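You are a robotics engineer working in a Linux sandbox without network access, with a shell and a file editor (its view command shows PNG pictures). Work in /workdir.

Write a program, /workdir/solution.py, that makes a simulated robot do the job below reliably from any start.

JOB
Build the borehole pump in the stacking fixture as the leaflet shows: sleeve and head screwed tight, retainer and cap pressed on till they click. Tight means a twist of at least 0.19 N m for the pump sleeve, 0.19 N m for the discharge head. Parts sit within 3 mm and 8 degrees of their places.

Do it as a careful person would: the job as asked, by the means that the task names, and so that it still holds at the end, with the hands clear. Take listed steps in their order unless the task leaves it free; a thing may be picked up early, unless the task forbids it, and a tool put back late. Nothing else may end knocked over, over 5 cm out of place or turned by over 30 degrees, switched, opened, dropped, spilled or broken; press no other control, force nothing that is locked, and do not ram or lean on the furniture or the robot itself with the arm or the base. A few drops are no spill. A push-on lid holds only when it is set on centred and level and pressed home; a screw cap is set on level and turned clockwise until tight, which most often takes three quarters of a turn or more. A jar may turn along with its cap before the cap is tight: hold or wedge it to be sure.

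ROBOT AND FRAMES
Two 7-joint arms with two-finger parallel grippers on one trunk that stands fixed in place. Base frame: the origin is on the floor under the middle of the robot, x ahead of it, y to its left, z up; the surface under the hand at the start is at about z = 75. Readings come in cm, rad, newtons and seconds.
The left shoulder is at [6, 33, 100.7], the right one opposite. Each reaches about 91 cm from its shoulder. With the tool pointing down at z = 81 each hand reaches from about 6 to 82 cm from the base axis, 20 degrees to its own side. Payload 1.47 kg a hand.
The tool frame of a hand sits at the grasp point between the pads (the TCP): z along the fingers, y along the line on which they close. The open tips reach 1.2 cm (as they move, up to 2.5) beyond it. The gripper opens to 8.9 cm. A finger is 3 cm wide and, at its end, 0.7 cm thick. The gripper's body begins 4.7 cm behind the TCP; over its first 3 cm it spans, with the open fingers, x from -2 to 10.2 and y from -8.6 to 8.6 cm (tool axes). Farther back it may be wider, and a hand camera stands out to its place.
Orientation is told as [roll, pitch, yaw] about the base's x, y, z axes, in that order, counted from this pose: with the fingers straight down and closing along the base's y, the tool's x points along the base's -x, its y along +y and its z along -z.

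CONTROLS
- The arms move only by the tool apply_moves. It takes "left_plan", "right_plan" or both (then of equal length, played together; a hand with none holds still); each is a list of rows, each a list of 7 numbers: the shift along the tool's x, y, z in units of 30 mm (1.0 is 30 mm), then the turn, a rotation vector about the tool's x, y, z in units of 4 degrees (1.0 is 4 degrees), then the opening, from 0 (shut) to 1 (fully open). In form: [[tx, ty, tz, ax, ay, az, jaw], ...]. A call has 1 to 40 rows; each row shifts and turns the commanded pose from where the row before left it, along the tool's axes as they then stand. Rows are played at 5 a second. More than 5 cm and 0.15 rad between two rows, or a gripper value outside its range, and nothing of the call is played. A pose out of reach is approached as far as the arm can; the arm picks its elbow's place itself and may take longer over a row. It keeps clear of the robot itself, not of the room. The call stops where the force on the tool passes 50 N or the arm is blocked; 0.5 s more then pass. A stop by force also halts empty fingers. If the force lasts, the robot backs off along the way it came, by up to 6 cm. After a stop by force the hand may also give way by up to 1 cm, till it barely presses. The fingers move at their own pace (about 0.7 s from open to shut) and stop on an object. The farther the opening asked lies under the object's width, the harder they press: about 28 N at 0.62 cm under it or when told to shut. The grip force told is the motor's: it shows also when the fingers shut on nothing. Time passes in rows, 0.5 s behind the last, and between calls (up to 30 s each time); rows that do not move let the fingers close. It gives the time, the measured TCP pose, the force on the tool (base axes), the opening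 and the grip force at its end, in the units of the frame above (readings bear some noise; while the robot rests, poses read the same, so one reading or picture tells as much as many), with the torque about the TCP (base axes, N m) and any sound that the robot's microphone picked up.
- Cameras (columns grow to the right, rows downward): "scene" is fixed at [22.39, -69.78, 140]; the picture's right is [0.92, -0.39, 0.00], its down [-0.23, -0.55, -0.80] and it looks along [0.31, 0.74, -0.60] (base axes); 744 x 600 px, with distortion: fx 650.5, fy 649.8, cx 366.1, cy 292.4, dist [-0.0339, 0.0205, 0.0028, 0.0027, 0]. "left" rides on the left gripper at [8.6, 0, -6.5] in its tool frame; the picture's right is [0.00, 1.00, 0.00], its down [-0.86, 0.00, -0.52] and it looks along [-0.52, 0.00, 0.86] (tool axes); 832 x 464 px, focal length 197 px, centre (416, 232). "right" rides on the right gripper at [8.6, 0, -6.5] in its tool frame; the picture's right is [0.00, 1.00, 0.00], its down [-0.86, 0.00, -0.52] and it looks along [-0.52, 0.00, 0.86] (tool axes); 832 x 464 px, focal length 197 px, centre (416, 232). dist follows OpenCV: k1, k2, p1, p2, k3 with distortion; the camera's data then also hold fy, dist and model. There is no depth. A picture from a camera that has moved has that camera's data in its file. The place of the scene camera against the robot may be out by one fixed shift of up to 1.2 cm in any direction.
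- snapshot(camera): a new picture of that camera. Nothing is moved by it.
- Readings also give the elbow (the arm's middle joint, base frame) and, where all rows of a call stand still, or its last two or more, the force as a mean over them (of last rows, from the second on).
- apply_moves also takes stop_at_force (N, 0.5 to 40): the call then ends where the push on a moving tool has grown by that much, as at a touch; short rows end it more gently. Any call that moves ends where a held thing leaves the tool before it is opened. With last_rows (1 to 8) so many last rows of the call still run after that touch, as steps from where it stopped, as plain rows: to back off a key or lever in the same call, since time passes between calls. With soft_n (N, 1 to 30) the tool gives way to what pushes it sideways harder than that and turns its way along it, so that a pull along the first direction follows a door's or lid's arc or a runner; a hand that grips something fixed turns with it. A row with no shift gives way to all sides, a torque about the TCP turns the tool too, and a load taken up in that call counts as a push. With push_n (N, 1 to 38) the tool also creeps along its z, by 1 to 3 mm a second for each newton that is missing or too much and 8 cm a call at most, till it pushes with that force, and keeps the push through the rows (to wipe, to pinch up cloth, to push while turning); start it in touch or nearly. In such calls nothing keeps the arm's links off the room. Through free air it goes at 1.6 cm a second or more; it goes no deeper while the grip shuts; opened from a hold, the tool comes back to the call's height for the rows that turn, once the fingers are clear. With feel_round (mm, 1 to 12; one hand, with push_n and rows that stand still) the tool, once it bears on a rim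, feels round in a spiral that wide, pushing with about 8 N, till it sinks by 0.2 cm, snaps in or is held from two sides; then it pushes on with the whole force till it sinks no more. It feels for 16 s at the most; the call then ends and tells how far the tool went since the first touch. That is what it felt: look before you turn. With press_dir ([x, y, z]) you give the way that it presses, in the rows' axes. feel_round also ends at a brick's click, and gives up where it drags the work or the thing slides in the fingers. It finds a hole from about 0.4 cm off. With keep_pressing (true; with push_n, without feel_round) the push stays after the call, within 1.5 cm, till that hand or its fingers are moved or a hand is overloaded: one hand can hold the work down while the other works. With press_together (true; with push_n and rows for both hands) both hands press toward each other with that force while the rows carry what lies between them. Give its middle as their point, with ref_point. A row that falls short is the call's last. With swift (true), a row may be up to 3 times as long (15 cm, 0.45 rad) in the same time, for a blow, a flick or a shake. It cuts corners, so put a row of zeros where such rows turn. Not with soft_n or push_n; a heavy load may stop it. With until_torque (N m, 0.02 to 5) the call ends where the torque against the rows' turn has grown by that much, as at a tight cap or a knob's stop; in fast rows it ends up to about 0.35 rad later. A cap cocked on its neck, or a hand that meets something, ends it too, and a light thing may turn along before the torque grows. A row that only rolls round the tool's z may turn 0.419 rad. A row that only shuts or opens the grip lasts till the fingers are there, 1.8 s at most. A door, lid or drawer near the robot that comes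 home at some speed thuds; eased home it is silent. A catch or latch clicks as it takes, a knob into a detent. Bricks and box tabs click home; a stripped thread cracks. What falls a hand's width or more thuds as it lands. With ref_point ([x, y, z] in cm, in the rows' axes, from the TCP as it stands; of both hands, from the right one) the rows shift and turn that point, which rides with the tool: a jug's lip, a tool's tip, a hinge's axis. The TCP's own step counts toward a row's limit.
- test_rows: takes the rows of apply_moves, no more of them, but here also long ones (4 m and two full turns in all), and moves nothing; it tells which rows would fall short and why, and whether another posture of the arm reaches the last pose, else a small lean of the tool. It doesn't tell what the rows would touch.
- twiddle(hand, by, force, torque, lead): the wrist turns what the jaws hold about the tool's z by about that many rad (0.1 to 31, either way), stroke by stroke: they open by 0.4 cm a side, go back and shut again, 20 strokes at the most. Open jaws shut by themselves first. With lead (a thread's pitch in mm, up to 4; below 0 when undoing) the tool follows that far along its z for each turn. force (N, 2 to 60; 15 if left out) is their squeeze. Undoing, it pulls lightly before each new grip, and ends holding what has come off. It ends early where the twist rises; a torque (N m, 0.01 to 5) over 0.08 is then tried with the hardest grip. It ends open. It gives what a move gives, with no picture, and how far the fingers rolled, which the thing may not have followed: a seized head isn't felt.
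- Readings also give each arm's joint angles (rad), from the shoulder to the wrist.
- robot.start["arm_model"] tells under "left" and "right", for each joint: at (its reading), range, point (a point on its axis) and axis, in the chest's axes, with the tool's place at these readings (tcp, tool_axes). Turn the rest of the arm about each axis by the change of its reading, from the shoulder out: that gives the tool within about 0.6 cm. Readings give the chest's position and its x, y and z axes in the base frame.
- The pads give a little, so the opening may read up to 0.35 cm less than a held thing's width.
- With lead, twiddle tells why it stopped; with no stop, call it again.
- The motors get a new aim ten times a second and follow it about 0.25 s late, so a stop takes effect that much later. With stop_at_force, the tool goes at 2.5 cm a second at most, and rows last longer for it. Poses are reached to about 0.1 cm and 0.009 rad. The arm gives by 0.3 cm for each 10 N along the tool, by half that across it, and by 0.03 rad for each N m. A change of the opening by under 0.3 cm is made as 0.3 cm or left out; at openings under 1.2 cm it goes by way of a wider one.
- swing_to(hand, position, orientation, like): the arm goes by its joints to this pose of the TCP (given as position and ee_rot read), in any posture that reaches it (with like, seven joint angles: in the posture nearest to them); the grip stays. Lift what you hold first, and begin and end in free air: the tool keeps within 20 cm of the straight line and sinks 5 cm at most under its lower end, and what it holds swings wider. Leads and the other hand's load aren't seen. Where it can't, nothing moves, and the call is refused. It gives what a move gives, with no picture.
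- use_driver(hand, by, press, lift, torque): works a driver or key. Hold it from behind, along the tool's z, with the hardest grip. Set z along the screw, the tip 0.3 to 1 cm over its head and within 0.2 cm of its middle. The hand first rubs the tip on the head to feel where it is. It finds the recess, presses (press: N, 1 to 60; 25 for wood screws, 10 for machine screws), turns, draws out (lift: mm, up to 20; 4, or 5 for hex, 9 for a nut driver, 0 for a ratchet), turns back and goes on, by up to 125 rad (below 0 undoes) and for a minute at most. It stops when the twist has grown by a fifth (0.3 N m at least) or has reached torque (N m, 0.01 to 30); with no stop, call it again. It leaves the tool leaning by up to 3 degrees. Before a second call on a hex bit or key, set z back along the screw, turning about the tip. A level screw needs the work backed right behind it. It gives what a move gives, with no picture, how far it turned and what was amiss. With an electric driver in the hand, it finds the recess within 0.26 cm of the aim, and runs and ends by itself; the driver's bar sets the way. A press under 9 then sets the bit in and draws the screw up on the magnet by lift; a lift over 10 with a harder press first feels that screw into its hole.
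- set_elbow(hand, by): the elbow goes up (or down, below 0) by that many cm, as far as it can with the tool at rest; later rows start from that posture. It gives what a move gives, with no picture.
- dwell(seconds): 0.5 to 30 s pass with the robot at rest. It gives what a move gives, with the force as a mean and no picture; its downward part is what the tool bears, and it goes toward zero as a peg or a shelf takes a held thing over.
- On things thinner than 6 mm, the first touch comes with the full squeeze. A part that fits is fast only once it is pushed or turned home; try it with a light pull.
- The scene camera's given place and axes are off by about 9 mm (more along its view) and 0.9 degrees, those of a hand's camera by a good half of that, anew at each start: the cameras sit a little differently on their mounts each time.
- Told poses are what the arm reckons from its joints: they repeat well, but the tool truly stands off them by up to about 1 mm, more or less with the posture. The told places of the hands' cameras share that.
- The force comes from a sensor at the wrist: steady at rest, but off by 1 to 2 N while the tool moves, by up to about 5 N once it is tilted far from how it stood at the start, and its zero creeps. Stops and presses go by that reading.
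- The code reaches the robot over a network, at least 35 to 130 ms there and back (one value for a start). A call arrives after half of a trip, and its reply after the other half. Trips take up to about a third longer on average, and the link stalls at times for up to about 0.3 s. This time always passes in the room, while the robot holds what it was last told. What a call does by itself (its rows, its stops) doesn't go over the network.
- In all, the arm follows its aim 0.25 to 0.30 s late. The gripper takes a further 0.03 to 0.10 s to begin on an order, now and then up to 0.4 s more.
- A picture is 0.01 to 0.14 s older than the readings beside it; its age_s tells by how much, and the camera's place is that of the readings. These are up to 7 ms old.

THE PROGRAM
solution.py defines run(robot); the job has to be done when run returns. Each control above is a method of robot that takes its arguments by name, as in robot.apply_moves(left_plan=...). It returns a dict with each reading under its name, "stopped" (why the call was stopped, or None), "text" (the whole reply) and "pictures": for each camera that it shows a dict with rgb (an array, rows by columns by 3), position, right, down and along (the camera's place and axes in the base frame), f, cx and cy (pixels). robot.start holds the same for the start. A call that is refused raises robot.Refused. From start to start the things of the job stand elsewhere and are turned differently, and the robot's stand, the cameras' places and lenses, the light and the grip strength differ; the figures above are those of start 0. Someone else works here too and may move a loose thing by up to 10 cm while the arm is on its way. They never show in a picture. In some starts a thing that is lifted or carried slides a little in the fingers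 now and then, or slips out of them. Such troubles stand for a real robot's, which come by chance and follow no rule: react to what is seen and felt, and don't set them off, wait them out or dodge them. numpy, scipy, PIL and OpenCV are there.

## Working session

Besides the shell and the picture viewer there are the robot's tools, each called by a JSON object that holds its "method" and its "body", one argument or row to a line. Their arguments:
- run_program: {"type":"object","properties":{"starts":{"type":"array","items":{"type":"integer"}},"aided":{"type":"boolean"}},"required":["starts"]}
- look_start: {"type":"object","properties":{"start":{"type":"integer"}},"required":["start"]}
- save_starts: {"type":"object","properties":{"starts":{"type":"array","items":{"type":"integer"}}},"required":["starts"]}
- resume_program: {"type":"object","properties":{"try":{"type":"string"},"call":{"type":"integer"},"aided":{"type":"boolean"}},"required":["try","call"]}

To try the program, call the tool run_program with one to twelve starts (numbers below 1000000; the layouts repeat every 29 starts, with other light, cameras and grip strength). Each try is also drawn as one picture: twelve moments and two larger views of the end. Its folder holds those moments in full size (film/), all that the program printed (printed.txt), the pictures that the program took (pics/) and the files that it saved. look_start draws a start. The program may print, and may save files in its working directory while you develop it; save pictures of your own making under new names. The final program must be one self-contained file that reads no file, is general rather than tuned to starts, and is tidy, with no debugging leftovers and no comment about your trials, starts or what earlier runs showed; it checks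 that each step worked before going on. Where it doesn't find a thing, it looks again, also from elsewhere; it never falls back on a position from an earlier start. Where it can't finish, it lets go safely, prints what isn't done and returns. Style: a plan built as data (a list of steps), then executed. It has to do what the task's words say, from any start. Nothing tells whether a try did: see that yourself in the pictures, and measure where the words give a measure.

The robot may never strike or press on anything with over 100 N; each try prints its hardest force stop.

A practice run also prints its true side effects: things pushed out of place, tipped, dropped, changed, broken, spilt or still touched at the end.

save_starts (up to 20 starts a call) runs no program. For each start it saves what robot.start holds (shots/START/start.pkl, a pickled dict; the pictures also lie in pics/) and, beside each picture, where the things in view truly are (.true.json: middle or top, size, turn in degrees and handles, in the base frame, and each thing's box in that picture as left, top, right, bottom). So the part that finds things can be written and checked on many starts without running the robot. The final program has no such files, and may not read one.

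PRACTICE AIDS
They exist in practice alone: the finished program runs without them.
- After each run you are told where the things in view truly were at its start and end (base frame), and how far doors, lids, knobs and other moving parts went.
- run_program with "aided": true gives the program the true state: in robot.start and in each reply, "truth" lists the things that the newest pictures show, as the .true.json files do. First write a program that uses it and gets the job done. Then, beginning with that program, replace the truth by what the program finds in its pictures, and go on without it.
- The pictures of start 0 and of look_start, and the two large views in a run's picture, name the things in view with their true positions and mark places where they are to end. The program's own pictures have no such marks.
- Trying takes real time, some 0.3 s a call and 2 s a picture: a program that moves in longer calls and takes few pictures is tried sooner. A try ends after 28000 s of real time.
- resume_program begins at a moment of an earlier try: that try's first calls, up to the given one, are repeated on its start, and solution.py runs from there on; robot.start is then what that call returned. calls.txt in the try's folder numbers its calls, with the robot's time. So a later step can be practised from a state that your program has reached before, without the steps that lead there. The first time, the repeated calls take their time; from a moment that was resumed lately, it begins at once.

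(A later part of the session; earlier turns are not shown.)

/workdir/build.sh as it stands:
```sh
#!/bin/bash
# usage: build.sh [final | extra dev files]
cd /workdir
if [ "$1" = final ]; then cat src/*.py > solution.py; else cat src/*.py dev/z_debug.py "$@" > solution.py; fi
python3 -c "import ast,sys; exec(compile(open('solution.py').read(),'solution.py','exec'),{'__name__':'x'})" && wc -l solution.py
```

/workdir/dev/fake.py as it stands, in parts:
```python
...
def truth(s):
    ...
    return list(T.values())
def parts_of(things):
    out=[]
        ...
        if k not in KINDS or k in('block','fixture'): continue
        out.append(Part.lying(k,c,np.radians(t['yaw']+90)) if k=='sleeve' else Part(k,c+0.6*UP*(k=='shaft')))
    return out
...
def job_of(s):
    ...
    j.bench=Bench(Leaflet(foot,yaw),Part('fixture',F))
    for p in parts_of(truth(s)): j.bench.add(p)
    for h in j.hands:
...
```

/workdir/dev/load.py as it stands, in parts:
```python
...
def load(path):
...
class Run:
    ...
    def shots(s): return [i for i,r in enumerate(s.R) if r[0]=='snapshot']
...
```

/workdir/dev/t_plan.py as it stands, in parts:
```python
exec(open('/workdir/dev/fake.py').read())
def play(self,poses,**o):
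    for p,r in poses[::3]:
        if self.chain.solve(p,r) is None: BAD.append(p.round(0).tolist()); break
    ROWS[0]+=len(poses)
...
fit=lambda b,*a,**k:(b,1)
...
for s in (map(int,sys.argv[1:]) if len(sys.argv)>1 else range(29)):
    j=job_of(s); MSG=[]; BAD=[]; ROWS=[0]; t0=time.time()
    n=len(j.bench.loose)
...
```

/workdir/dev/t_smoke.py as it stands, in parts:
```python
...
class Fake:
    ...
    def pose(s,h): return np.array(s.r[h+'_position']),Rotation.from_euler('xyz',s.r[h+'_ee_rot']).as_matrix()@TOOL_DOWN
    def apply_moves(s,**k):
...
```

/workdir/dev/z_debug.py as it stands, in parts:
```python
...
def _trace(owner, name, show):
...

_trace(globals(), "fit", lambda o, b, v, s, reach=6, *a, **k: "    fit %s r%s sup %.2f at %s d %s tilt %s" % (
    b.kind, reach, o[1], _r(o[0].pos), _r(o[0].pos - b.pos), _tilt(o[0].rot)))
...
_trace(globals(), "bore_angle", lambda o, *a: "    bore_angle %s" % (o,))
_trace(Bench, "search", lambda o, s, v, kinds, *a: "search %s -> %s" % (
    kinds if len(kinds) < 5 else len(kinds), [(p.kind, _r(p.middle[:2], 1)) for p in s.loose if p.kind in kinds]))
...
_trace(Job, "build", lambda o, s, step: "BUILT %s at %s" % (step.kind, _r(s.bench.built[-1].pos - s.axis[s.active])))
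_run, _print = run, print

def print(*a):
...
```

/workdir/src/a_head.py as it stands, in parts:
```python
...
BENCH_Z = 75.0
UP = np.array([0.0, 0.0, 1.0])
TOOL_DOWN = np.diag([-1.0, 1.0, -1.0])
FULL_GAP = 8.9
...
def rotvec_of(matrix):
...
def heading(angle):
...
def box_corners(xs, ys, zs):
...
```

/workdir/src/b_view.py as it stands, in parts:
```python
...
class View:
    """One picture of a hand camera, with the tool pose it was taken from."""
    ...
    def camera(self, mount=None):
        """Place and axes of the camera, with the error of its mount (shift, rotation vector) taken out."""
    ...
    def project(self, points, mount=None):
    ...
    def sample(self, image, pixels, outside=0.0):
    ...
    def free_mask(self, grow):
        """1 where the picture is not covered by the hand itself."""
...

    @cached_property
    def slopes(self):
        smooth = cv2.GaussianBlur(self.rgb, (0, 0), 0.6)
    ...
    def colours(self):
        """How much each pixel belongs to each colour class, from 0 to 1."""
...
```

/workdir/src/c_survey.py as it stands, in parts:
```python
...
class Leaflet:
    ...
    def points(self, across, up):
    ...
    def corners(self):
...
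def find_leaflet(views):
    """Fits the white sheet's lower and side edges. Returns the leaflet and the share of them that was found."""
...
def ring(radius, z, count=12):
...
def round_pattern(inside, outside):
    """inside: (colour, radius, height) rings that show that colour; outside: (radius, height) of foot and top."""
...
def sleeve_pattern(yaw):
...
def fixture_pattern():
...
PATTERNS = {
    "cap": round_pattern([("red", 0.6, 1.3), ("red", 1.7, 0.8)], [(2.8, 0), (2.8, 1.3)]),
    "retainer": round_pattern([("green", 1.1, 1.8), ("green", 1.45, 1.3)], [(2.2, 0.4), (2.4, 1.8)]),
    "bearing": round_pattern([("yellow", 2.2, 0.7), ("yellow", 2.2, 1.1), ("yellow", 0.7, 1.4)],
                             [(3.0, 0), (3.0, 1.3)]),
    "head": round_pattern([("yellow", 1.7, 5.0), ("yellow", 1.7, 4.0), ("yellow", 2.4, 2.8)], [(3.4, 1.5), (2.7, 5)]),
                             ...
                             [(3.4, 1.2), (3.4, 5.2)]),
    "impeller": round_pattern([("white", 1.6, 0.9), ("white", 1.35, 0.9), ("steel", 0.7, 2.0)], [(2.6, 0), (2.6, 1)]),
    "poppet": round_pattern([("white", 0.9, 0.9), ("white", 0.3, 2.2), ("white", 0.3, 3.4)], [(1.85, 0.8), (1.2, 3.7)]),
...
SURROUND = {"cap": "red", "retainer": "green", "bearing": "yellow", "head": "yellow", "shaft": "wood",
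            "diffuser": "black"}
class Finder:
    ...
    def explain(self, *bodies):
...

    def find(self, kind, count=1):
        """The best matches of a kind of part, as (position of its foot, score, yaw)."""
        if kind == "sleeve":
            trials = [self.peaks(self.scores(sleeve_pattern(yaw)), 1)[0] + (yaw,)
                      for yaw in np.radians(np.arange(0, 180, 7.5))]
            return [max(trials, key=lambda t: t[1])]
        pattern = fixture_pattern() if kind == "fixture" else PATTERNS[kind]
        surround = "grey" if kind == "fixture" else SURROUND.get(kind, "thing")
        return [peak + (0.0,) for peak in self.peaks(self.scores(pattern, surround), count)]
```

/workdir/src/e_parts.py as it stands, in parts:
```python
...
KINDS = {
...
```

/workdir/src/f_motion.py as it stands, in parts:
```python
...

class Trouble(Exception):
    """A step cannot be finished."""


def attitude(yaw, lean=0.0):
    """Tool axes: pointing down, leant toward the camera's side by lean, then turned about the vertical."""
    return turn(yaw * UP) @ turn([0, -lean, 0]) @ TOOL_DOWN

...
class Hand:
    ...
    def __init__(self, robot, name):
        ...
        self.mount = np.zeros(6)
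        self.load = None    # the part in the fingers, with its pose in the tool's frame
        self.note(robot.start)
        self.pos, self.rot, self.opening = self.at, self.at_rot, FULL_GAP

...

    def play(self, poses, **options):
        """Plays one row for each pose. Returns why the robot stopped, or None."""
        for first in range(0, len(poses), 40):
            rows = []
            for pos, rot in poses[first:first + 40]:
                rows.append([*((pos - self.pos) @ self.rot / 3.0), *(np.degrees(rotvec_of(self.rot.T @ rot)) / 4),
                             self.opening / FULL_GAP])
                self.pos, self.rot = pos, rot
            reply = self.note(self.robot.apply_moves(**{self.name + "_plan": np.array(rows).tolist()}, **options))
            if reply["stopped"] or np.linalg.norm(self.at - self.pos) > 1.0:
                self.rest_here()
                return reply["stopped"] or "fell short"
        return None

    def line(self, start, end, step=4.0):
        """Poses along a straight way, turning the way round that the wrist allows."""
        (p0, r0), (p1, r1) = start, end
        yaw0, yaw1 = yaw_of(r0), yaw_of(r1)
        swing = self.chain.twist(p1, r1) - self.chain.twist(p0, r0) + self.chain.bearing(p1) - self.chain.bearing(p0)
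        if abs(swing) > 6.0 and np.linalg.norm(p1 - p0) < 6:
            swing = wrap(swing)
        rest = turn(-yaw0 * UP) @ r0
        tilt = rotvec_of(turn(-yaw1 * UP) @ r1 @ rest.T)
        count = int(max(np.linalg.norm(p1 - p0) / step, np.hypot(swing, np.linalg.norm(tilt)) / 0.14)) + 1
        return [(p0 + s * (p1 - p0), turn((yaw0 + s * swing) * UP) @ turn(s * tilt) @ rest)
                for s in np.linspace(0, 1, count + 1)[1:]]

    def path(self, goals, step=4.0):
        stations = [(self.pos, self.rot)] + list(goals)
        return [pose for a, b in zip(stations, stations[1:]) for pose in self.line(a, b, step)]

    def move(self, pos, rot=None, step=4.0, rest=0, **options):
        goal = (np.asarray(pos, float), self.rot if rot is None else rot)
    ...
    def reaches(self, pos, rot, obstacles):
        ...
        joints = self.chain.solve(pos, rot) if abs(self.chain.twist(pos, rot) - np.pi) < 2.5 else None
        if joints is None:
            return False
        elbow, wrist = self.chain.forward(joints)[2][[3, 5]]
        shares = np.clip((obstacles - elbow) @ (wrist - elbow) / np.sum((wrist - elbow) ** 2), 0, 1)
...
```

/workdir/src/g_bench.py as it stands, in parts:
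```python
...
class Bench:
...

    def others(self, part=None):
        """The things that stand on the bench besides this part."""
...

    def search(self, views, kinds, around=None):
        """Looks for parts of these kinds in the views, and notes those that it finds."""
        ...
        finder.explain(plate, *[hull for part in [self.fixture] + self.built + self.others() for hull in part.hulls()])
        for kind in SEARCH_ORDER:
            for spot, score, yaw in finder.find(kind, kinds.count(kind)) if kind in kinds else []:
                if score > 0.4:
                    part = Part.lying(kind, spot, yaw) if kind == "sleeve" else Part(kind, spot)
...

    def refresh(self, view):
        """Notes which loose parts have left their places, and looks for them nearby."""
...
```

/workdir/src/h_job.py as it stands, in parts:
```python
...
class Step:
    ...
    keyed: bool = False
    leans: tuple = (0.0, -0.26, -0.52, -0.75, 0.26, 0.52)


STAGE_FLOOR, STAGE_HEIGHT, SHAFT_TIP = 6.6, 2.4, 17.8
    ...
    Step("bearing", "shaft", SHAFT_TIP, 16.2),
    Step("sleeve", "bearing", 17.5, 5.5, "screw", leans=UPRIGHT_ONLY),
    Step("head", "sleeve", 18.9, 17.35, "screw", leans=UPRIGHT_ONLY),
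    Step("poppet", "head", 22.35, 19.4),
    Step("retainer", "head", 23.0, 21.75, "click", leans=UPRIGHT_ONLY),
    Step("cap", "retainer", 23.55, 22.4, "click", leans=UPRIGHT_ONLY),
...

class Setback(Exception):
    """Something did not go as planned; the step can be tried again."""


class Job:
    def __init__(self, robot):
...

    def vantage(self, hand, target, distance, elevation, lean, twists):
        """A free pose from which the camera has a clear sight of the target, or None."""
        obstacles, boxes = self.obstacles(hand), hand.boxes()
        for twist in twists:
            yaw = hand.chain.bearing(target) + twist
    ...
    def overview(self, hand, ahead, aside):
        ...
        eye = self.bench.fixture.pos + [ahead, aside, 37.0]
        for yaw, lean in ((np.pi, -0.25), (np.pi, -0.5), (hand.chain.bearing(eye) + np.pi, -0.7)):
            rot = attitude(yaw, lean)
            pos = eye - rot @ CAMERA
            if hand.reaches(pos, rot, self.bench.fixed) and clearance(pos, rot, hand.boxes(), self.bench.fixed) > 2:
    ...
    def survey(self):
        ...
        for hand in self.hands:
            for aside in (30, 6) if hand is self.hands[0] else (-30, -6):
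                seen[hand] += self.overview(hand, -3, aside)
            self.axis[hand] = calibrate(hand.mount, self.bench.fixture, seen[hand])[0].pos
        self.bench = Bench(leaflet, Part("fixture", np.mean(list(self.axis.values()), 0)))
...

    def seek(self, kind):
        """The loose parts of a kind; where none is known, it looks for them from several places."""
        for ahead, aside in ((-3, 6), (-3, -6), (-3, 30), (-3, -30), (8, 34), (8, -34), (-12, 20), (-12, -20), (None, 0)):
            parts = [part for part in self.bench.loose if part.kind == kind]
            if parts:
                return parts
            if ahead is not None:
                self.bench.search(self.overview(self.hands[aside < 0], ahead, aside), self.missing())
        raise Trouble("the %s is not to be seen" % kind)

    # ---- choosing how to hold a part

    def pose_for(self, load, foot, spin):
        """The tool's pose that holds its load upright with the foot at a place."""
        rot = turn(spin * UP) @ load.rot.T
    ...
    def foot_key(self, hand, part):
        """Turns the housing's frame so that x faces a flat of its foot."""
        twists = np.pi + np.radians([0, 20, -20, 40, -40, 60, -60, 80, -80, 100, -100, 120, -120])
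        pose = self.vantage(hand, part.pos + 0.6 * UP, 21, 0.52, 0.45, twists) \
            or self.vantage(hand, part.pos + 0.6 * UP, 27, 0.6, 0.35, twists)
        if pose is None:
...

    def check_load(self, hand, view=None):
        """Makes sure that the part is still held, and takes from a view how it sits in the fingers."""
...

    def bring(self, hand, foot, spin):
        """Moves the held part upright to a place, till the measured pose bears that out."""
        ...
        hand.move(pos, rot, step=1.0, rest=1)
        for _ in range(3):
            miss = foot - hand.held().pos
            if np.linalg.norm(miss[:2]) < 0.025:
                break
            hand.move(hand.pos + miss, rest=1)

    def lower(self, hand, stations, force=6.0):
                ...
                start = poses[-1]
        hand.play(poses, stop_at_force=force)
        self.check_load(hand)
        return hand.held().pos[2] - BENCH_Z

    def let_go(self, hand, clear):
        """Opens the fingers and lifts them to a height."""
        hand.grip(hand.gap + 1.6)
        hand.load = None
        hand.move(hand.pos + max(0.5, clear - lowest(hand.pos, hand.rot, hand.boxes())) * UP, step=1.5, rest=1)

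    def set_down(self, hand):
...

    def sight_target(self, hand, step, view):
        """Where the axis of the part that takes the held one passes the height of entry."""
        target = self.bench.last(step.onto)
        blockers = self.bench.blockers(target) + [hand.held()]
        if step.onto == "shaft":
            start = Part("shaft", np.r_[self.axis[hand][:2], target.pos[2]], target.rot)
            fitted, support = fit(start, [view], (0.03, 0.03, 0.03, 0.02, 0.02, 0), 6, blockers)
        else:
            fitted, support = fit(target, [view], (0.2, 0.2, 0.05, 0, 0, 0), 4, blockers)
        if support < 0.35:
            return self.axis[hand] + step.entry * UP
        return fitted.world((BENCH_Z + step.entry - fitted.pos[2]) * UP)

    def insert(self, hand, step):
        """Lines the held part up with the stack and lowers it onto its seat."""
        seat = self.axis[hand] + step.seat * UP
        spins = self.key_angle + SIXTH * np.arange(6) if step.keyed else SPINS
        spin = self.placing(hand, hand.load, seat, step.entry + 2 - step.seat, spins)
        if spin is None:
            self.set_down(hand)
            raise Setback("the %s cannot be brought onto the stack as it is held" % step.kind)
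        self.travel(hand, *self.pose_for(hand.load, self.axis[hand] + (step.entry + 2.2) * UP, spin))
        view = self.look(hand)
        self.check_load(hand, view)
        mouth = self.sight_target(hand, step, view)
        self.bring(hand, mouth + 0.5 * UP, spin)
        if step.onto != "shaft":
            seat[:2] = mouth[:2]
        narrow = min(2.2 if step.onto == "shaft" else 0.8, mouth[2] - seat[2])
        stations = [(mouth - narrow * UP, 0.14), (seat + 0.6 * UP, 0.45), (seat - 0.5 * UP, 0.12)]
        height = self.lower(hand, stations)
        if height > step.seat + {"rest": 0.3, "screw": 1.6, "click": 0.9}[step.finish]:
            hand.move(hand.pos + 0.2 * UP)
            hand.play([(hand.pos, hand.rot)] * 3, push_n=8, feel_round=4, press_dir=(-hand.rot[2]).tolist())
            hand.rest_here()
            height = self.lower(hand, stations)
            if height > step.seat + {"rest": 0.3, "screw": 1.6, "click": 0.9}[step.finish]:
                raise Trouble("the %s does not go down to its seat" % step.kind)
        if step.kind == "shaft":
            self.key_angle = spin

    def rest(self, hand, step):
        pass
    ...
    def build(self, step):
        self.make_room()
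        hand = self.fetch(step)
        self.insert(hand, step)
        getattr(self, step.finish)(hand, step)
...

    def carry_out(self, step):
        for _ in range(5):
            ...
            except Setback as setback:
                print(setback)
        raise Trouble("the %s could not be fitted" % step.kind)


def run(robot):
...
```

View /workdir/view/a.png

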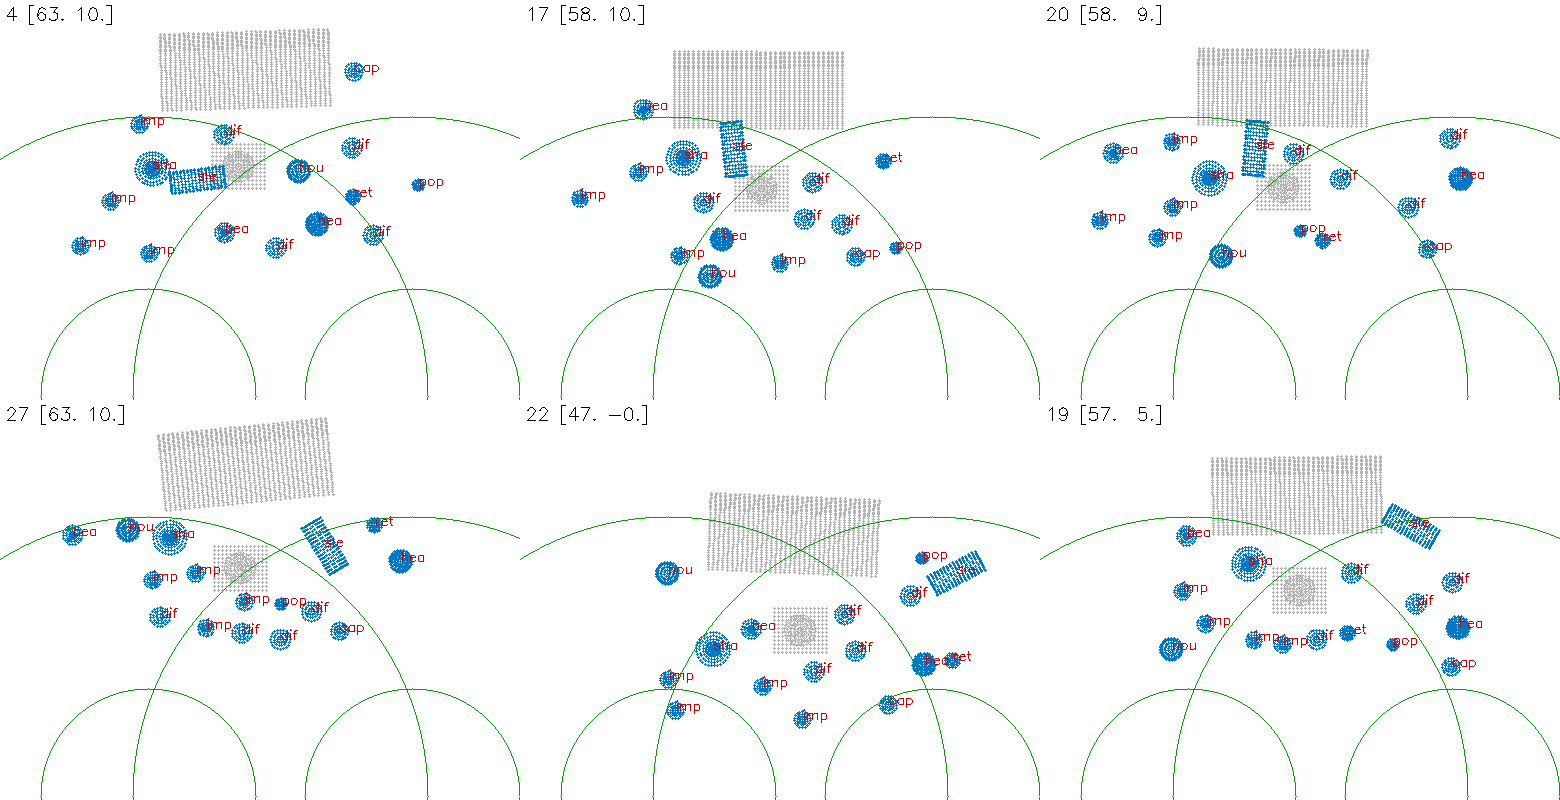

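```bash
cd /workdir && cat > /tmp/t.py <<'E'
exec(open('/workdir/dev/fake.py').read())
out=[]
for s in range(29):
    st=pickle.load(open(f'shots/{s}/start.pkl','rb')); res=[]
    for h in ('left','right'):
        f=glob.glob(f'shots/{s}/pics/*{h}.true.json')[0]
        for t in json.load(open(f))['things']:
            if 'sleeve' in t['name']:
                v=View(st['pictures'][h],np.array(st[h+'_position']),TOOL_DOWN,8.9,np.zeros(6)); c=np.array(t['centre'][:2]+[75.])
                box=np.array(t['box']); errs=[]
                for d in range(0,180,5):
                    px=v.project(Part.lying('sleeve',c,np.radians(t['yaw']+d)).world(box_corners((-2.7,2.7),(-2.7,2.7),(0,13.4))))
                    px2=v.project(Part.lying('sleeve',c,np.radians(t['yaw']+d)).surface())
                    sc=v.sample(v.colours['bench'],px2)[v.sample(v.free_mask(4),px2)>0.9]
                    errs.append(sc.mean() if len(sc)>100 else 9)
                res.append((int(np.argmin(errs)*5),round(float(min(errs)),2),t['yaw']))
    out.append((s,res))
print(out)
E
python3 /tmp/t.py
```

```text
Traceback (most recent call last):
  File "/tmp/t.py", line 10, in <module>
    box=np.array(t['box']); errs=[]
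                 ~^^^^^^^
KeyError: 'box'
```

```bash
cd /workdir && sed -i "s/box=np.array(t\['box'\]); //" /tmp/t.py && python3 /tmp/t.py
```

```text
[(0, [(0, 0.06, -69.0), (0, 0.02, -69.0)]), (1, [(0, 0.01, -43.0), (0, 0.05, -43.0)]), (2, [(0, 0.23, 6.0), (175, 0.15, 6.0)]), (3, [(5, 0.1, 58.0), (0, 0.11, 58.0)]), (4, [(0, 0.07, 7.0), (0, 0.12, 7.0)]), (5, [(0, 0.01, 51.0), (5, 0.13, 51.0)]), (6, [(90, 0.12, 58.0), (80, 0.13, 58.0)]), (7, [(95, 0.12, 118.0), (85, 0.04, 118.0)]), (8, [(0, 0.41, 164.0), (5, 0.16, 164.0)]), (9, [(0, 0.02, 97.0), (0, 0.05, 97.0)]), (10, [(0, 0.15, -71.0), (5, 0.1, -71.0)]), (11, [(0, 0.21, 27.0), (170, 0.2, 27.0)]), (12, [(0, 0.15, 171.0), (170, 0.25, 171.0)]), (13, [(5, 0.2, -91.0), (5, 0.17, -91.0)]), (14, [(0, 0.05, 91.0), (0, 0.02, 91.0)]), (15, [(0, 0.04, -115.0), (5, 0.18, -115.0)]), (16, [(0, 0.08, -29.0), (0, 0.12, -29.0)]), (17, [(150, 0.03, -84.0), (0, 0.02, -84.0)]), (18, [(175, 0.11, -90.0), (0, 0.11, -90.0)]), (19, [(0, 0.1, 151.0), (0, 0.04, 151.0)]), (20, [(125, 0.18, 85.0), (160, 0.03, 85.0)]), (21, [(90, 0.07, 57.0), (85, 0.14, 57.0)]), (22, [(15, 0.25, -152.0), (170, 0.1, -152.0)]), (23, [(145, 0.19, 150.0), (155, 0.08, 150.0)]), (24, [(15, 0.28, -76.0), (0, 0.16, -76.0)]), (25, [(0, 9.0, -46.0), (175, 0.24, -46.0)]), (26, [(10, 0.21, 0.0), (0, 0.04, 0.0)]), (27, [(145, 0.81, 121.0), (5, 0.09, 121.0)]), (28, [(0, 0.13, -98.0), (170, 0.16, -98.0)])]
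```

```bash
cd /workdir && python3 - <<'E'
p='dev/fake.py'; s=open(p).read()
s=s.replace("def parts_of(things):","def parts_of(things,s=0):").replace("np.radians(t['yaw']+90)","np.radians(t['yaw']+90*(s%29 in(6,7,21)))").replace("parts_of(truth(s))","parts_of(truth(s),s)")
open(p,'w').write(s)

p='src/f_motion.py'; s=open(p).read()
s=s.replace('''class Trouble(Exception):
    """A step cannot be finished."""
''','''class Trouble(Exception):
    """A step cannot be finished."""


class Setback(Exception):
    """Something did not go as planned; the step can be tried again."""
''')
i=s.index('    def play(self'); j=s.index('    def line(self')
s=s[:i]+'''    def play(self, poses, **options):
        """Plays one row for each pose. Returns why the robot stopped, or None."""
        for first in range(0, len(poses), 40):
            stations = [(self.pos, self.rot)] + poses[first:first + 40]
            rows = [[*((p1 - p0) @ r0 / 3.0), *(np.degrees(rotvec_of(r0.T @ r1)) / 4), self.opening / FULL_GAP]
                    for (p0, r0), (p1, r1) in zip(stations, stations[1:])]
            reply = self.note(self.robot.apply_moves(**{self.name + "_plan": np.array(rows).tolist()}, **options))
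            self.pos, self.rot = stations[-1]
            stopped = reply["stopped"] or ("it fell short" if np.linalg.norm(self.at - self.pos) > 1.0 else None)
            if stopped and "on the row's line" in reply["text"]:
                self.pos, self.rot = self.nearest(stations)
            elif stopped:
                self.rest_here()
            if np.linalg.norm(self.at - self.pos) > 0.4 or np.linalg.norm(rotvec_of(self.at_rot.T @ self.rot)) > 0.025:
                self.rest_here()
            if self.load is not None and self.opening == 0 and (
                    "left the tool" in (stopped or "") or abs(self.gap - KINDS[self.load.kind].width) > 0.6):
                self.lost, self.load = self.held(), None
                raise Setback("the %s slipped out of the fingers" % self.lost.kind)
            if stopped:
                return stopped
        return None

    def nearest(self, stations):
        """The pose on a way that is nearest to where the tool stands."""
        poses = []
        for (p0, _), (p1, r1) in zip(stations, stations[1:]):
            share = np.clip((self.at - p0) @ (p1 - p0) / max((p1 - p0) @ (p1 - p0), 1e-9), 0, 1)
            poses.append((p0 + share * (p1 - p0), r1))
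        return min(poses, key=lambda pose: np.linalg.norm(pose[0] - self.at))

'''+s[j:]
s=s.replace('''        self.load = None    # the part in the fingers, with its pose in the tool's frame
''','''        self.load = None    # the part in the fingers, with its pose in the tool's frame
        self.lost = None    # a part that has slipped out, where it was last
''')
s=s.replace('''        if joints is None:
            return False
        elbow''','''        if joints is None or joints[5] < 0.3 or joints[3] > 2.85:
            return False
        elbow''')
open(p,'w').write(s)

p='src/h_job.py'; s=open(p).read()
s=s.replace('''class Setback(Exception):
    """Something did not go as planned; the step can be tried again."""


''','''def offsets(radius, count):
    return [np.r_[point[:2], 0] for point in ring(radius, 0, count)]


def twists(*degrees):
    return [np.array([0, 0, np.radians(sign * angle)]) for angle in degrees for sign in (1, -1)]


# Small changes (x, y, spin) with which a part that does not go in is tried again.
PLAIN_TRIES = offsets(0.1, 6) + offsets(0.2, 8) + offsets(0.33, 10)
KEYED_TRIES = twists(5, 10) + offsets(0.1, 4) + twists(15, 21, 27) + offsets(0.2, 6)


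''')
s=s.replace("def vantage(self, hand, target, distance, elevation, lean, twists):","def vantage(self, hand, target, distance, elevation, lean, turns):").replace("for twist in twists:","for twist in turns:")
s=s.replace("        twists = np.pi + np.radians([0, 20","        turns = np.pi + np.radians([0, 20").replace("21, 0.52, 0.45, twists)","20, 0.52, 0.45, turns)").replace("0.35, twists)","0.35, turns)")
s=s.replace('''        for yaw, lean in ((np.pi, -0.25), (np.pi, -0.5), (hand.chain.bearing(eye) + np.pi, -0.7)):
            rot = attitude(yaw, lean)
''','''        yaws = (np.pi * (1 + hand.chain.side / 2), np.pi) if abs(aside) > 15 else (np.pi, np.pi * (1 + hand.chain.side / 2))
        for rot in [attitude(yaw, lean) for lean in (-0.3, -0.55) for yaw in yaws]:
''')
s=s.replace('''            for aside in (30, 6) if hand is self.hands[0] else (-30, -6):
                seen[hand] += self.overview(hand, -3, aside)
''','''            for ahead, aside in ((0, 32), (-3, 8)):
                seen[hand] += self.overview(hand, ahead, hand.chain.side * aside)
''')
i=s.index('    def check_load(self'); j=s.index('    def bring(self')
s=s[:i]+'''    def check_load(self, hand, view):
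        """Takes from a view how the part sits in the fingers."""
        held, pivot = hand.held(), hand.at + hand.at_rot[:, 2]
        near = fit(held, [view], (0.12, 0.06, 0.1, 0.004, 0.02, 0.004), 3, axes=hand.at_rot, pivot=pivot)
        far = fit(held, [view], (0.5, 0.06, 0.5, 0.004, 0.15, 0.004), 14, axes=hand.at_rot, pivot=pivot)
        hand.hold(far[0] if far[1] > near[1] + 0.08 else near[0])

'''+s[j:]
s=s.replace('''        hand.play(poses, stop_at_force=force)
        self.check_load(hand)
''','''        hand.play(poses, stop_at_force=force)
''')
s=s.replace('''        hand.grip(hand.gap + 1.6)
        hand.load = None
''','''        hand.load = None
        hand.grip(hand.gap + 1.6)
''')
s=s.replace('''        for _ in range(3):
            miss = foot - hand.held().pos
            if np.linalg.norm(miss[:2]) < 0.025:
                break
''','''        for _ in range(2):
            miss = foot - hand.held().pos
            if np.linalg.norm(miss[:2]) < 0.04:
                break
''')
i=s.index('    def sight_target(self'); j=s.index('    def rest(self')
s=s[:i]+'''    def sight_target(self, hand, step, view):
        """Where the axis of the part that takes the held one passes the height of entry."""
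        target = self.bench.last(step.onto)
        target = Part(target.kind, np.r_[self.axis[hand][:2], target.pos[2]], target.rot)
        blockers = self.bench.blockers(self.bench.last(step.onto)) + [hand.held()]
        spreads = (0.03, 0.03, 0.03, 0.01, 0.01, 0) if step.onto == "shaft" else (0.2, 0.2, 0.05, 0, 0, 0)
        fitted, support = fit(target, [view], spreads, 4, blockers)
        return (fitted if support > 0.55 else target).world((BENCH_Z + step.entry - target.pos[2]) * UP)

    def line_up(self, hand, step):
        """Brings the held part over the stack. Returns its spin and the place where it is to enter."""
        spins = self.key_angle + SIXTH * np.arange(6) if step.keyed else SPINS
        spin = self.placing(hand, hand.load, self.axis[hand] + step.seat * UP, step.entry + 2 - step.seat, spins)
        if spin is None:
            self.set_down(hand)
            raise Setback("the %s cannot be brought onto the stack as it is held" % step.kind)
        pos, rot = self.pose_for(hand.load, self.axis[hand] + (step.entry + 1.6) * UP, spin)
        obstacles = self.obstacles(hand)
        asides = [pos + shift * heading(yaw_of(rot)) for shift in (3.5, 2.0)]
        self.travel(hand, next((aside for aside in asides if hand.reaches(aside, rot, obstacles)
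                                and self.room(aside, rot, hand.boxes(), obstacles) > 0.8), pos), rot)
        view = self.look(hand)
        self.check_load(hand, view)
        mouth = self.sight_target(hand, step, view)
        hand.move(*self.pose_for(hand.load, mouth + 1.6 * UP, spin), step=1.5)
        self.bring(hand, mouth + 0.5 * UP, spin)
        return spin, mouth

    def insert(self, hand, step):
        """Lowers the held part onto its seat, feeling for the way in where it is held up."""
        spin, mouth = self.line_up(hand, step)
        seat = np.r_[(self.axis[hand] if step.onto == "shaft" else mouth)[:2], BENCH_Z + step.seat]
        narrow = mouth - min(2.2 if step.onto == "shaft" else 0.8, mouth[2] - seat[2]) * UP
        stations = [(narrow, 0.14), (seat + 0.6 * UP, 0.45), (seat - 0.5 * UP, 0.12)]
        height, centre, tries = self.lower(hand, stations), np.zeros(3), None
        while height > step.seat + step.slack:
            if tries is None:
                at_key = step.keyed and abs(height - step.entry + 1.6 * (step.onto == "shaft")) < 0.6
                tries = iter(KEYED_TRIES if at_key else PLAIN_TRIES)
            change = next(tries, None)
            hand.move(hand.pos + 0.3 * UP)
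            if change is None:
                hand.move(hand.pos + (step.entry + 1.5 - height) * UP, step=1.0)
                raise Setback("the %s does not go down to its seat" % step.kind)
            shift = np.r_[(centre + change)[:2], 0]
            self.bring(hand, np.r_[mouth[:2], BENCH_Z + height + 0.3] + shift, spin + (centre + change)[2])
            reached = self.lower(hand, [(foot + shift, pace) for foot, pace in stations])
            if reached < height - 0.2:
                height, centre, tries = reached, centre + change, None
        if step.kind == "shaft" or step.keyed:
            self.key_angle = spin + centre[2]

'''+s[j:]
s=s.replace('''    leans: tuple = (0.0, -0.26, -0.52, -0.75, 0.26, 0.52)
''','''    leans: tuple = (0.0, -0.26, -0.52, -0.75, 0.26, 0.52)
    slack: float = 0.3  # how far over its seat it may stand before it is finished
''')
s=s.replace('"screw", leans=UPRIGHT_ONLY)','"screw", leans=UPRIGHT_ONLY, slack=1.7)').replace('"click", leans=UPRIGHT_ONLY)','"click", leans=UPRIGHT_ONLY, slack=0.9)')
s=s.replace('''Step("poppet", "head", 22.35, 19.4)''','''Step("poppet", "head", 22.35, 19.4, slack=1.2)''')
s=s.replace('''        self.make_room()
        hand = self.fetch(step)
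''','''        hand = self.active
        if hand.load is not None and (hand.load.kind != step.kind or hand.load.rot[2, 2] > -0.65):
            self.set_down(hand)
        if hand.load is None:
            self.make_room()
            hand = self.fetch(step)
''')
s=s.replace('''                print(setback)
''','''                print(setback)
                if self.active.lost is not None:
                    self.recover(self.active)
''')
s=s.replace('''    def carry_out(self''','''    def recover(self, hand):
        """Opens the hand after a part has slipped out, and looks where that has got to."""
        lost, hand.lost = hand.lost, None
        hand.grip(KINDS[lost.kind].width + 2)
        hand.move(hand.pos + 6 * UP, step=1.5, rest=4)
        self.bench.search([self.look(hand)], [lost.kind], lost.pos)

    def carry_out(self''')
open(p,'w').write(s)
E
sed -i 's/def play(self,poses,\*\*o):/def play(self,poses,**o):\n    assert len(poses)/; s/if self.chain.solve(p,r) is None/if self.chain.solve(p,r,0.02) is None/' dev/t_plan.py; sed -i 's/^    j=job_of(s); MSG/    j=job_of(s); j.active=j.hands[0]; MSG/' dev/t_plan.py
./build.sh; timeout 100 python3 dev/t_plan.py 0 22;  (python3 dev/t_plan.py > dev/plan_out.txt 2>&1 &) ; timeout 300 python3 dev/t_smoke.py 0 2>&1 | tail -3
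```

```text
1579 solution.py
0 houL shaL impL-30 difL-30 impL-30 difR-30 impL difR-15 impR difR beaL sleR-90 sleR heaR popR retR capR  1526 23s
22 houL shaL impL-30 difL-30 impL-30 difR-30 impL-15 difR impR difR beaL sleR45 sleR heaR popR retR capL  1541 12s
the housing is not where it was seen
the housing is not where it was seen
Not done: the housing could not be fitted
```

```bash
cd /workdir && python3 - <<'E'
p='src/g_bench.py'; s=open(p).read()
i=s.index('    def search(self'); j=s.index('    def refresh(self')
s=s[:i]+'''    def candidates(self, finder, kind, count):
        """Places where the views may show a part of this kind, as (merit, part)."""
        found = []
        for spot, score, yaw in finder.find(kind, count):
            if score > 0.25:
                part = Part(kind, spot + SHAFT_IN_BLOCK * (kind == "shaft") * UP) if yaw is None \\
                    else Part.lying(kind, spot, yaw)
                views = sorted(finder.views, key=lambda view: -view.worth(part.surface()))[:2]
                part, support = self.sight(part, views, reach=3)
                found.append((score + support, part))
        return found

    def search(self, views, kinds, around=None):
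        """Looks for parts of these kinds in the views, and notes those that it finds."""
        low, high = self.fixture.pos - [25, 58, 0], self.fixture.pos + [32, 58, 0]
        if around is not None:
            low, high = np.maximum(low, around - 16), np.minimum(high, around + 16)
        if not views or (high - low)[:2].min() < 4:
            return
        finder, wanted = Finder(views, low, high, [self.leaflet.corners()]), list(kinds)
        plate = self.fixture.world(box_corners((-5.5, 5.5), (-6.5, 6.5), (0, 1)))
        for least in (1.3, 1.0):
            finder.explain(plate, *[hull for part in [self.fixture] + self.built + self.others() for hull in part.hulls()])
            found = [one for kind in set(wanted) for one in self.candidates(finder, kind, wanted.count(kind) + 2)]
            for merit, part in sorted(found, key=lambda one: -one[0]):
                if merit > least and part.kind in wanted and self.vacant(part):
                    wanted.remove(part.kind)
                    self.add(part)

    def vacant(self, part):
        """Whether no known thing is in this part's place."""
        taken = np.vstack([self.fixed[self.fixed[:, 2] < BENCH_Z + 3]] + [p.surface() for p in self.others()])
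        return np.linalg.norm(taken[:, :2] - part.middle[:2], axis=1).min() > 0.6 * KINDS[part.kind].radius + 0.2

'''+s[j:]
s=s[:s.index('\n\nSEARCH_ORDER')]
open(p,'w').write(s)

p='src/b_view.py'; s=open(p).read()
s=s.replace('''    @cached_property
    def slopes''','''    def worth(self, points):
        """How well this view shows these points: more when they are near and nothing hides them."""
        return self.sample(self.free_mask(4), self.project(points)).mean() ** 3 \\
            / np.linalg.norm(points.mean(0) - self.camera()[0])

    @cached_property
    def slopes''')
open(p,'w').write(s)

p='src/c_survey.py'; s=open(p).read()
i=s.index('    def find(self')
s=s[:i]+'''    def find(self, kind, count=1):
        """The best matches of a kind of part, as (place on the bench, score, heading if it lies or else None)."""
        pattern = fixture_pattern() if kind == "fixture" else PATTERNS[kind]
        surround = "grey" if kind == "fixture" else SURROUND.get(kind, "thing")
        found = [peak + (None,) for peak in self.peaks(self.scores(pattern, surround), count)]
        if kind == "sleeve":
            yaws = np.radians(np.arange(0, 180, 7.5))
            scores = np.array([self.scores(sleeve_pattern(yaw)) for yaw in yaws])
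            for place, score in self.peaks(scores.max(0), count, 6.0):
                i, j = np.round((place - self.plane[self.pad, self.pad])[:2] / self.CELL).astype(int)
                found.append((place, score, yaws[scores[:, i, j].argmax()]))
        return found
'''
s=s.replace('''    "impeller": round_pattern(''','''    "sleeve": round_pattern([("steel", 2.2, z) for z in (2, 6, 10, 13)], [(3.3, 0), (3.5, 13)]),
    "impeller": round_pattern(''')
open(p,'w').write(s)
E
cat > dev/t_search.py <<'E'
exec(open('/workdir/dev/fake.py').read())
import collections
S=collections.defaultdict(list)
_c=Bench.candidates
def cand(self,f,kind,n):
    out=_c(self,f,kind,n)
    for m,p in out:
        e=min([np.linalg.norm((q.middle-p.middle)[:2]) for q in T if q.kind==kind] or [99])
        if ROUND.get(kind,0)==0: S[kind,e<1.5].append(m)
        if e>1.5 and m>0.95: MSG.append(f'false {kind} {p.middle[:2].round(0)} {m:.2f}')
    ROUND[kind]=1
    return out
Bench.candidates=cand
for path in sys.argv[1:]:
    A=Run(path); st=A.R[0][2]; n=int(path.split('start')[1]); t0=time.time(); MSG=[]; ROUND={}
    M={'left':np.zeros(6),'right':np.zeros(6)}; A.M=M
    first=[int(l[1:].split()[0]) for l in A.log if 'search 16' in l][0]
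    starts=[A.view(0,h) for h in ('left','right')]; vs=[A.view(i) for i in A.shots() if i<=first]
    lf,q=find_leaflet(starts); F=Finder(starts,(30,-25),(80,35),[lf.corners()]).find('fixture')[0][0]
    F=np.mean([calibrate(M[h],Part('fixture',F),[v for v in starts+vs if v.hand==h])[0].pos for h in M],0)
    T=parts_of(truth(n%29),n); b=Bench(lf,Part('fixture',F)); b.search(vs,[s.kind for s in PLAN])
    for q in T:
        e=min([np.linalg.norm((q.middle-p.middle)[:2]) for p in b.loose if p.kind==q.kind] or [99])
        if e>0.7: MSG.append(f'MISS {q.kind} {q.middle[:2].round(0)} {e:.1f}')
    print(path,len(vs),'%.0fs'%(time.time()-t0),MSG)
for k in KINDS:
    if S[k,True]: print(k,'true',np.percentile(S[k,True],[0,50,100]).round(2),'false max',np.round(max(S[k,False] or [0]),2))
E
python3 dev/t_search.py 009_start0 009_start26; cat dev/plan_out.txt
```

```text
009_start0 4 30s ['false sleeve [ 27. -27.] 1.19', 'false sleeve [28. 32.] 0.99', 'false bearing [ 42. -20.] 1.01', 'false impeller [57. -9.] 1.02', 'false poppet [ 72. -21.] 1.10', 'false sleeve [ 27. -21.] 1.19', 'MISS sleeve [ 74. -23.] 47.1']
009_start26 4 22s ['false sleeve [33. 10.] 1.03', 'false impeller [ 42. -10.] 0.97', 'false poppet [67. -3.] 1.08', 'false poppet [59. 20.] 1.01']
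housing true [1.6  1.61 1.62] false max 0.94
shaft true [1.67 1.69 1.71] false max 0.48
impeller true [1.47 1.55 1.68] false max 1.02
diffuser true [1.46 1.65 1.79] false max 0
bearing true [1.59 1.64 1.7 ] false max 1.01
sleeve true [1.72 1.72 1.72] false max 1.19
head true [1.63 1.67 1.72] false max 0.81
poppet true [1.7  1.72 1.75] false max 1.1
retainer true [1.86 1.86 1.87] false max 0
cap true [1.83 1.89 1.95] false max 0
0 houL shaL impL-30 difL-30 impL-30 difR-30 impL difR-15 impR difR beaL sleR-90 sleR heaR popR retR capR  1526 45s
1 sleL-90 houL shaL impL-30 difL-30 impL-30 difR-30 impL difR impR difR beaL sleL heaR popR-15 retL capL  1547 15s
2 sleR45 houL shaL impL-30 difR-30 impL-30 difL-30 impR difR impR difR beaR sleR heaR popR-30 retR capR  1497 17s
3 houR shaL impL-30 difL-30 impL-30 difR-30 impR difR impR difR beaL sleR45 sleR heaR popR-15 retL capR-30 capR  1647 43s
```

```bash
cd /workdir && python3 - <<'E'
p='src/g_bench.py'; s=open(p).read()
s=s.replace("def search(self, views, kinds, around=None):","def search(self, views, kinds, around=None, least=1.27):")
s=s.replace("        for least in (1.3, 1.0):\n","        for _ in range(2):\n")
s=s.replace('''                    self.add(part)

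    def vacant''','''                    self.add(part)
            if len(wanted) == len(kinds):
                break

    def vacant''')
open(p,'w').write(s)
p='src/h_job.py'; s=open(p).read()
i=s.index('    def seek(self'); j=s.index('    # ---- choosing')
s=s[:i]+'''    def seek(self, kind):
        """The loose parts of a kind; where none is known, it looks for them from several places."""
        views = []
        for ahead, aside in ((-3, 8), (0, 32), (-3, -8), (0, -32), (12, -34), (12, 34), (-12, 44), (-12, -44)):
            if not self.bench.parts(kind):
                views += self.overview(self.hands[aside < 0], ahead, aside)
                self.bench.search(views[-1:], self.missing())
        if not self.bench.parts(kind):
            self.bench.search(views, [kind], least=1.0)
        if not self.bench.parts(kind):
            raise Trouble("the %s is not to be seen" % kind)
        return self.bench.parts(kind)

'''+s[j:]
open(p,'w').write(s)
p='src/g_bench.py'; s=open(p).read()
s=s.replace('''    def others(self''','''    def parts(self, kind):
        return [part for part in self.loose if part.kind == kind]

    def others(self''')
open(p,'w').write(s)
p='dev/z_debug.py'; s=open(p).read()
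s=s.replace("lambda o, s, v, kinds, *a:","lambda o, s, v, kinds, *a, **k:")
s=s.replace('''_trace(globals(), "fit", lambda o, b, v, s, reach=6, *a, **k: "''','''_trace(globals(), "fit", lambda o, b, v, s, reach=6, *a, **k: not _QUIET and "''')
s=s.replace('''_run, _print = run, print''','''_QUIET = []
_search = Bench.search


def _quiet_search(*a, **k):
    _QUIET.append(1)
    try:
        return _search(*a, **k)
    finally:
        _QUIET.pop()


Bench.search = _quiet_search
_run, _print = run, print''')
open(p,'w').write(s)
E
./build.sh
```

```text
1625 solution.py
```

{"method": "run_program", "body": {
  "starts": [0,26],
  "aided": true
}}

```text
start 0: the program ran to its end; ended at 1012 s after 731 calls; force stops 0; side effects: bp diffuser is still touched; picture: runs/010_start0/film.png
truly, at the start (base frame, cm): intake housing middle [46.4, 23.5, 77.8], turned 50.0 degrees; pump shaft middle [56.1, 29.0, 82.5], turned -69.0 degrees; stage impeller middle [34.5, 18.3, 76.2], turned -118.0 degrees; stage diffuser middle [61.5, 3.9, 76.2], turned -112.0 degrees; stage impeller middle [48.6, 42.1, 76.2], turned -40.0 degrees; stage diffuser middle [39.2, 8.6, 76.2], turned 151.0 degrees; stage impeller middle [35.3, 27.2, 76.2], turned 56.0 degrees; stage diffuser middle [32.0, -23.6, 76.2], turned 154.0 degrees; stage impeller middle [38.3, 39.9, 76.2], turned 140.0 degrees; stage diffuser middle [40.5, -1.8, 76.2], turned -76.0 degrees; top bearing middle [60.5, 19.0, 75.8], turned 55.0 degrees; valve poppet middle [57.4, -8.6, 76.8], turned 36.0 degrees; pump sleeve middle [74.0, -23.1, 77.7], turned -69.0 degrees; discharge head middle [41.6, -20.3, 77.5], turned -53.0 degrees; valve retainer middle [50.3, -12.7, 75.9], turned -90.0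 degrees; outlet cap middle [50.9, -24.4, 75.6], turned 150.0 degrees
truly, at the end (base frame, cm): intake housing middle [53.0, 10.0, 78.8], turned 30.0 degrees; pump shaft middle [40.3, 4.3, 75.7], turned -159.0 degrees; stage impeller middle [34.5, 18.3, 76.2], turned -118.0 degrees; stage diffuser middle [61.5, 3.9, 76.2], turned -112.0 degrees; stage impeller middle [53.1, 10.1, 82.8], turned -90.0 degrees; stage diffuser middle [34.9, 7.9, 76.2], turned 161.0 degrees; stage impeller middle [35.3, 27.2, 76.2], turned 56.0 degrees; stage diffuser middle [53.2, 9.8, 95.7], turned 31.0 degrees; stage impeller middle [54.0, 10.3, 85.2], turned -151.0 degrees; stage diffuser middle [53.1, 10.1, 82.8], turned 28.0 degrees; top bearing middle [60.5, 19.0, 75.8], turned 55.0 degrees; valve poppet middle [57.4, -8.6, 76.8], turned 36.0 degrees; pump sleeve middle [74.0, -23.1, 77.7], turned -69.0 degrees; discharge head middle [41.6, -20.3, 77.5], turned -53.0 degrees; valve retainer middle [50.3, -12.7, 75.9], turned -90.0 degrees; outlet cap middle [50.9, -24.4, 75.6], turned 150.0 degrees
the impeller has been moved
the diffuser is not where it was seen
the diffuser slipped out of the fingers
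the diffuser does not go down to its seat
the diffuser does not go down to its seat
the diffuser does not go down to its seat
the diffuser does not go down to its seat
Not done: the diffuser could not be fitted

start 26: the program ran to its end; ended at 932 s after 492 calls; force stops 0; side effects: none; picture: runs/010_start26/film.png
truly, at the start (base frame, cm): intake housing middle [58.3, 40.0, 77.8], turned -68.0 degrees; pump shaft middle [68.4, 11.8, 82.5], turned -65.0 degrees; stage impeller middle [43.0, -1.9, 76.2], turned -103.0 degrees; stage diffuser middle [37.0, 18.5, 76.2], turned -173.0 degrees; stage impeller middle [44.9, 36.7, 76.2], turned 93.0 degrees; stage diffuser middle [63.9, -40.2, 76.2], turned 171.0 degrees; stage impeller middle [68.1, -3.7, 76.2], turned -158.0 degrees; stage diffuser middle [43.1, -45.6, 76.2], turned -95.0 degrees; stage impeller middle [59.4, 20.2, 76.2], turned 104.0 degrees; stage diffuser middle [43.9, -28.6, 76.2], turned 83.0 degrees; top bearing middle [48.7, 8.2, 75.8], turned 166.0 degrees; valve poppet middle [42.1, -9.6, 76.8], turned -164.0 degrees; pump sleeve middle [42.1, -19.2, 77.7], turned 0.0 degrees; discharge head middle [55.5, -20.9, 77.5], turned -115.0 degrees; valve retainer middle [56.4, -13.1, 75.9], turned 140.0 degrees; outlet cap middle [63.7, -22.6, 75.6], turned -23.0 degrees
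truly, at the end (base frame, cm): intake housing middle [58.0, 0.0, 78.8], turned -90.0 degrees; pump shaft middle [58.1, 0.0, 85.9], turned -93.0 degrees; stage diffuser middle [58.0, 0.0, 90.0], turned 113.0 degrees; top bearing middle [58.1, 0.1, 92.0], turned 149.0 degrees; valve poppet middle [58.1, 0.1, 96.5], turned -161.0 degrees; pump sleeve middle [58.0, 0.0, 87.3], turned -26.0 degrees; discharge head middle [58.0, 0.0, 95.0], turned -79.0 degrees; valve retainer middle [58.0, 0.0, 97.8], turned 155.0 degrees; outlet cap middle [58.0, 0.0, 98.4], turned -6.0 degrees
the diffuser slipped out of the fingers
the fingers met something on their way down to the diffuser
the diffuser has been moved
```

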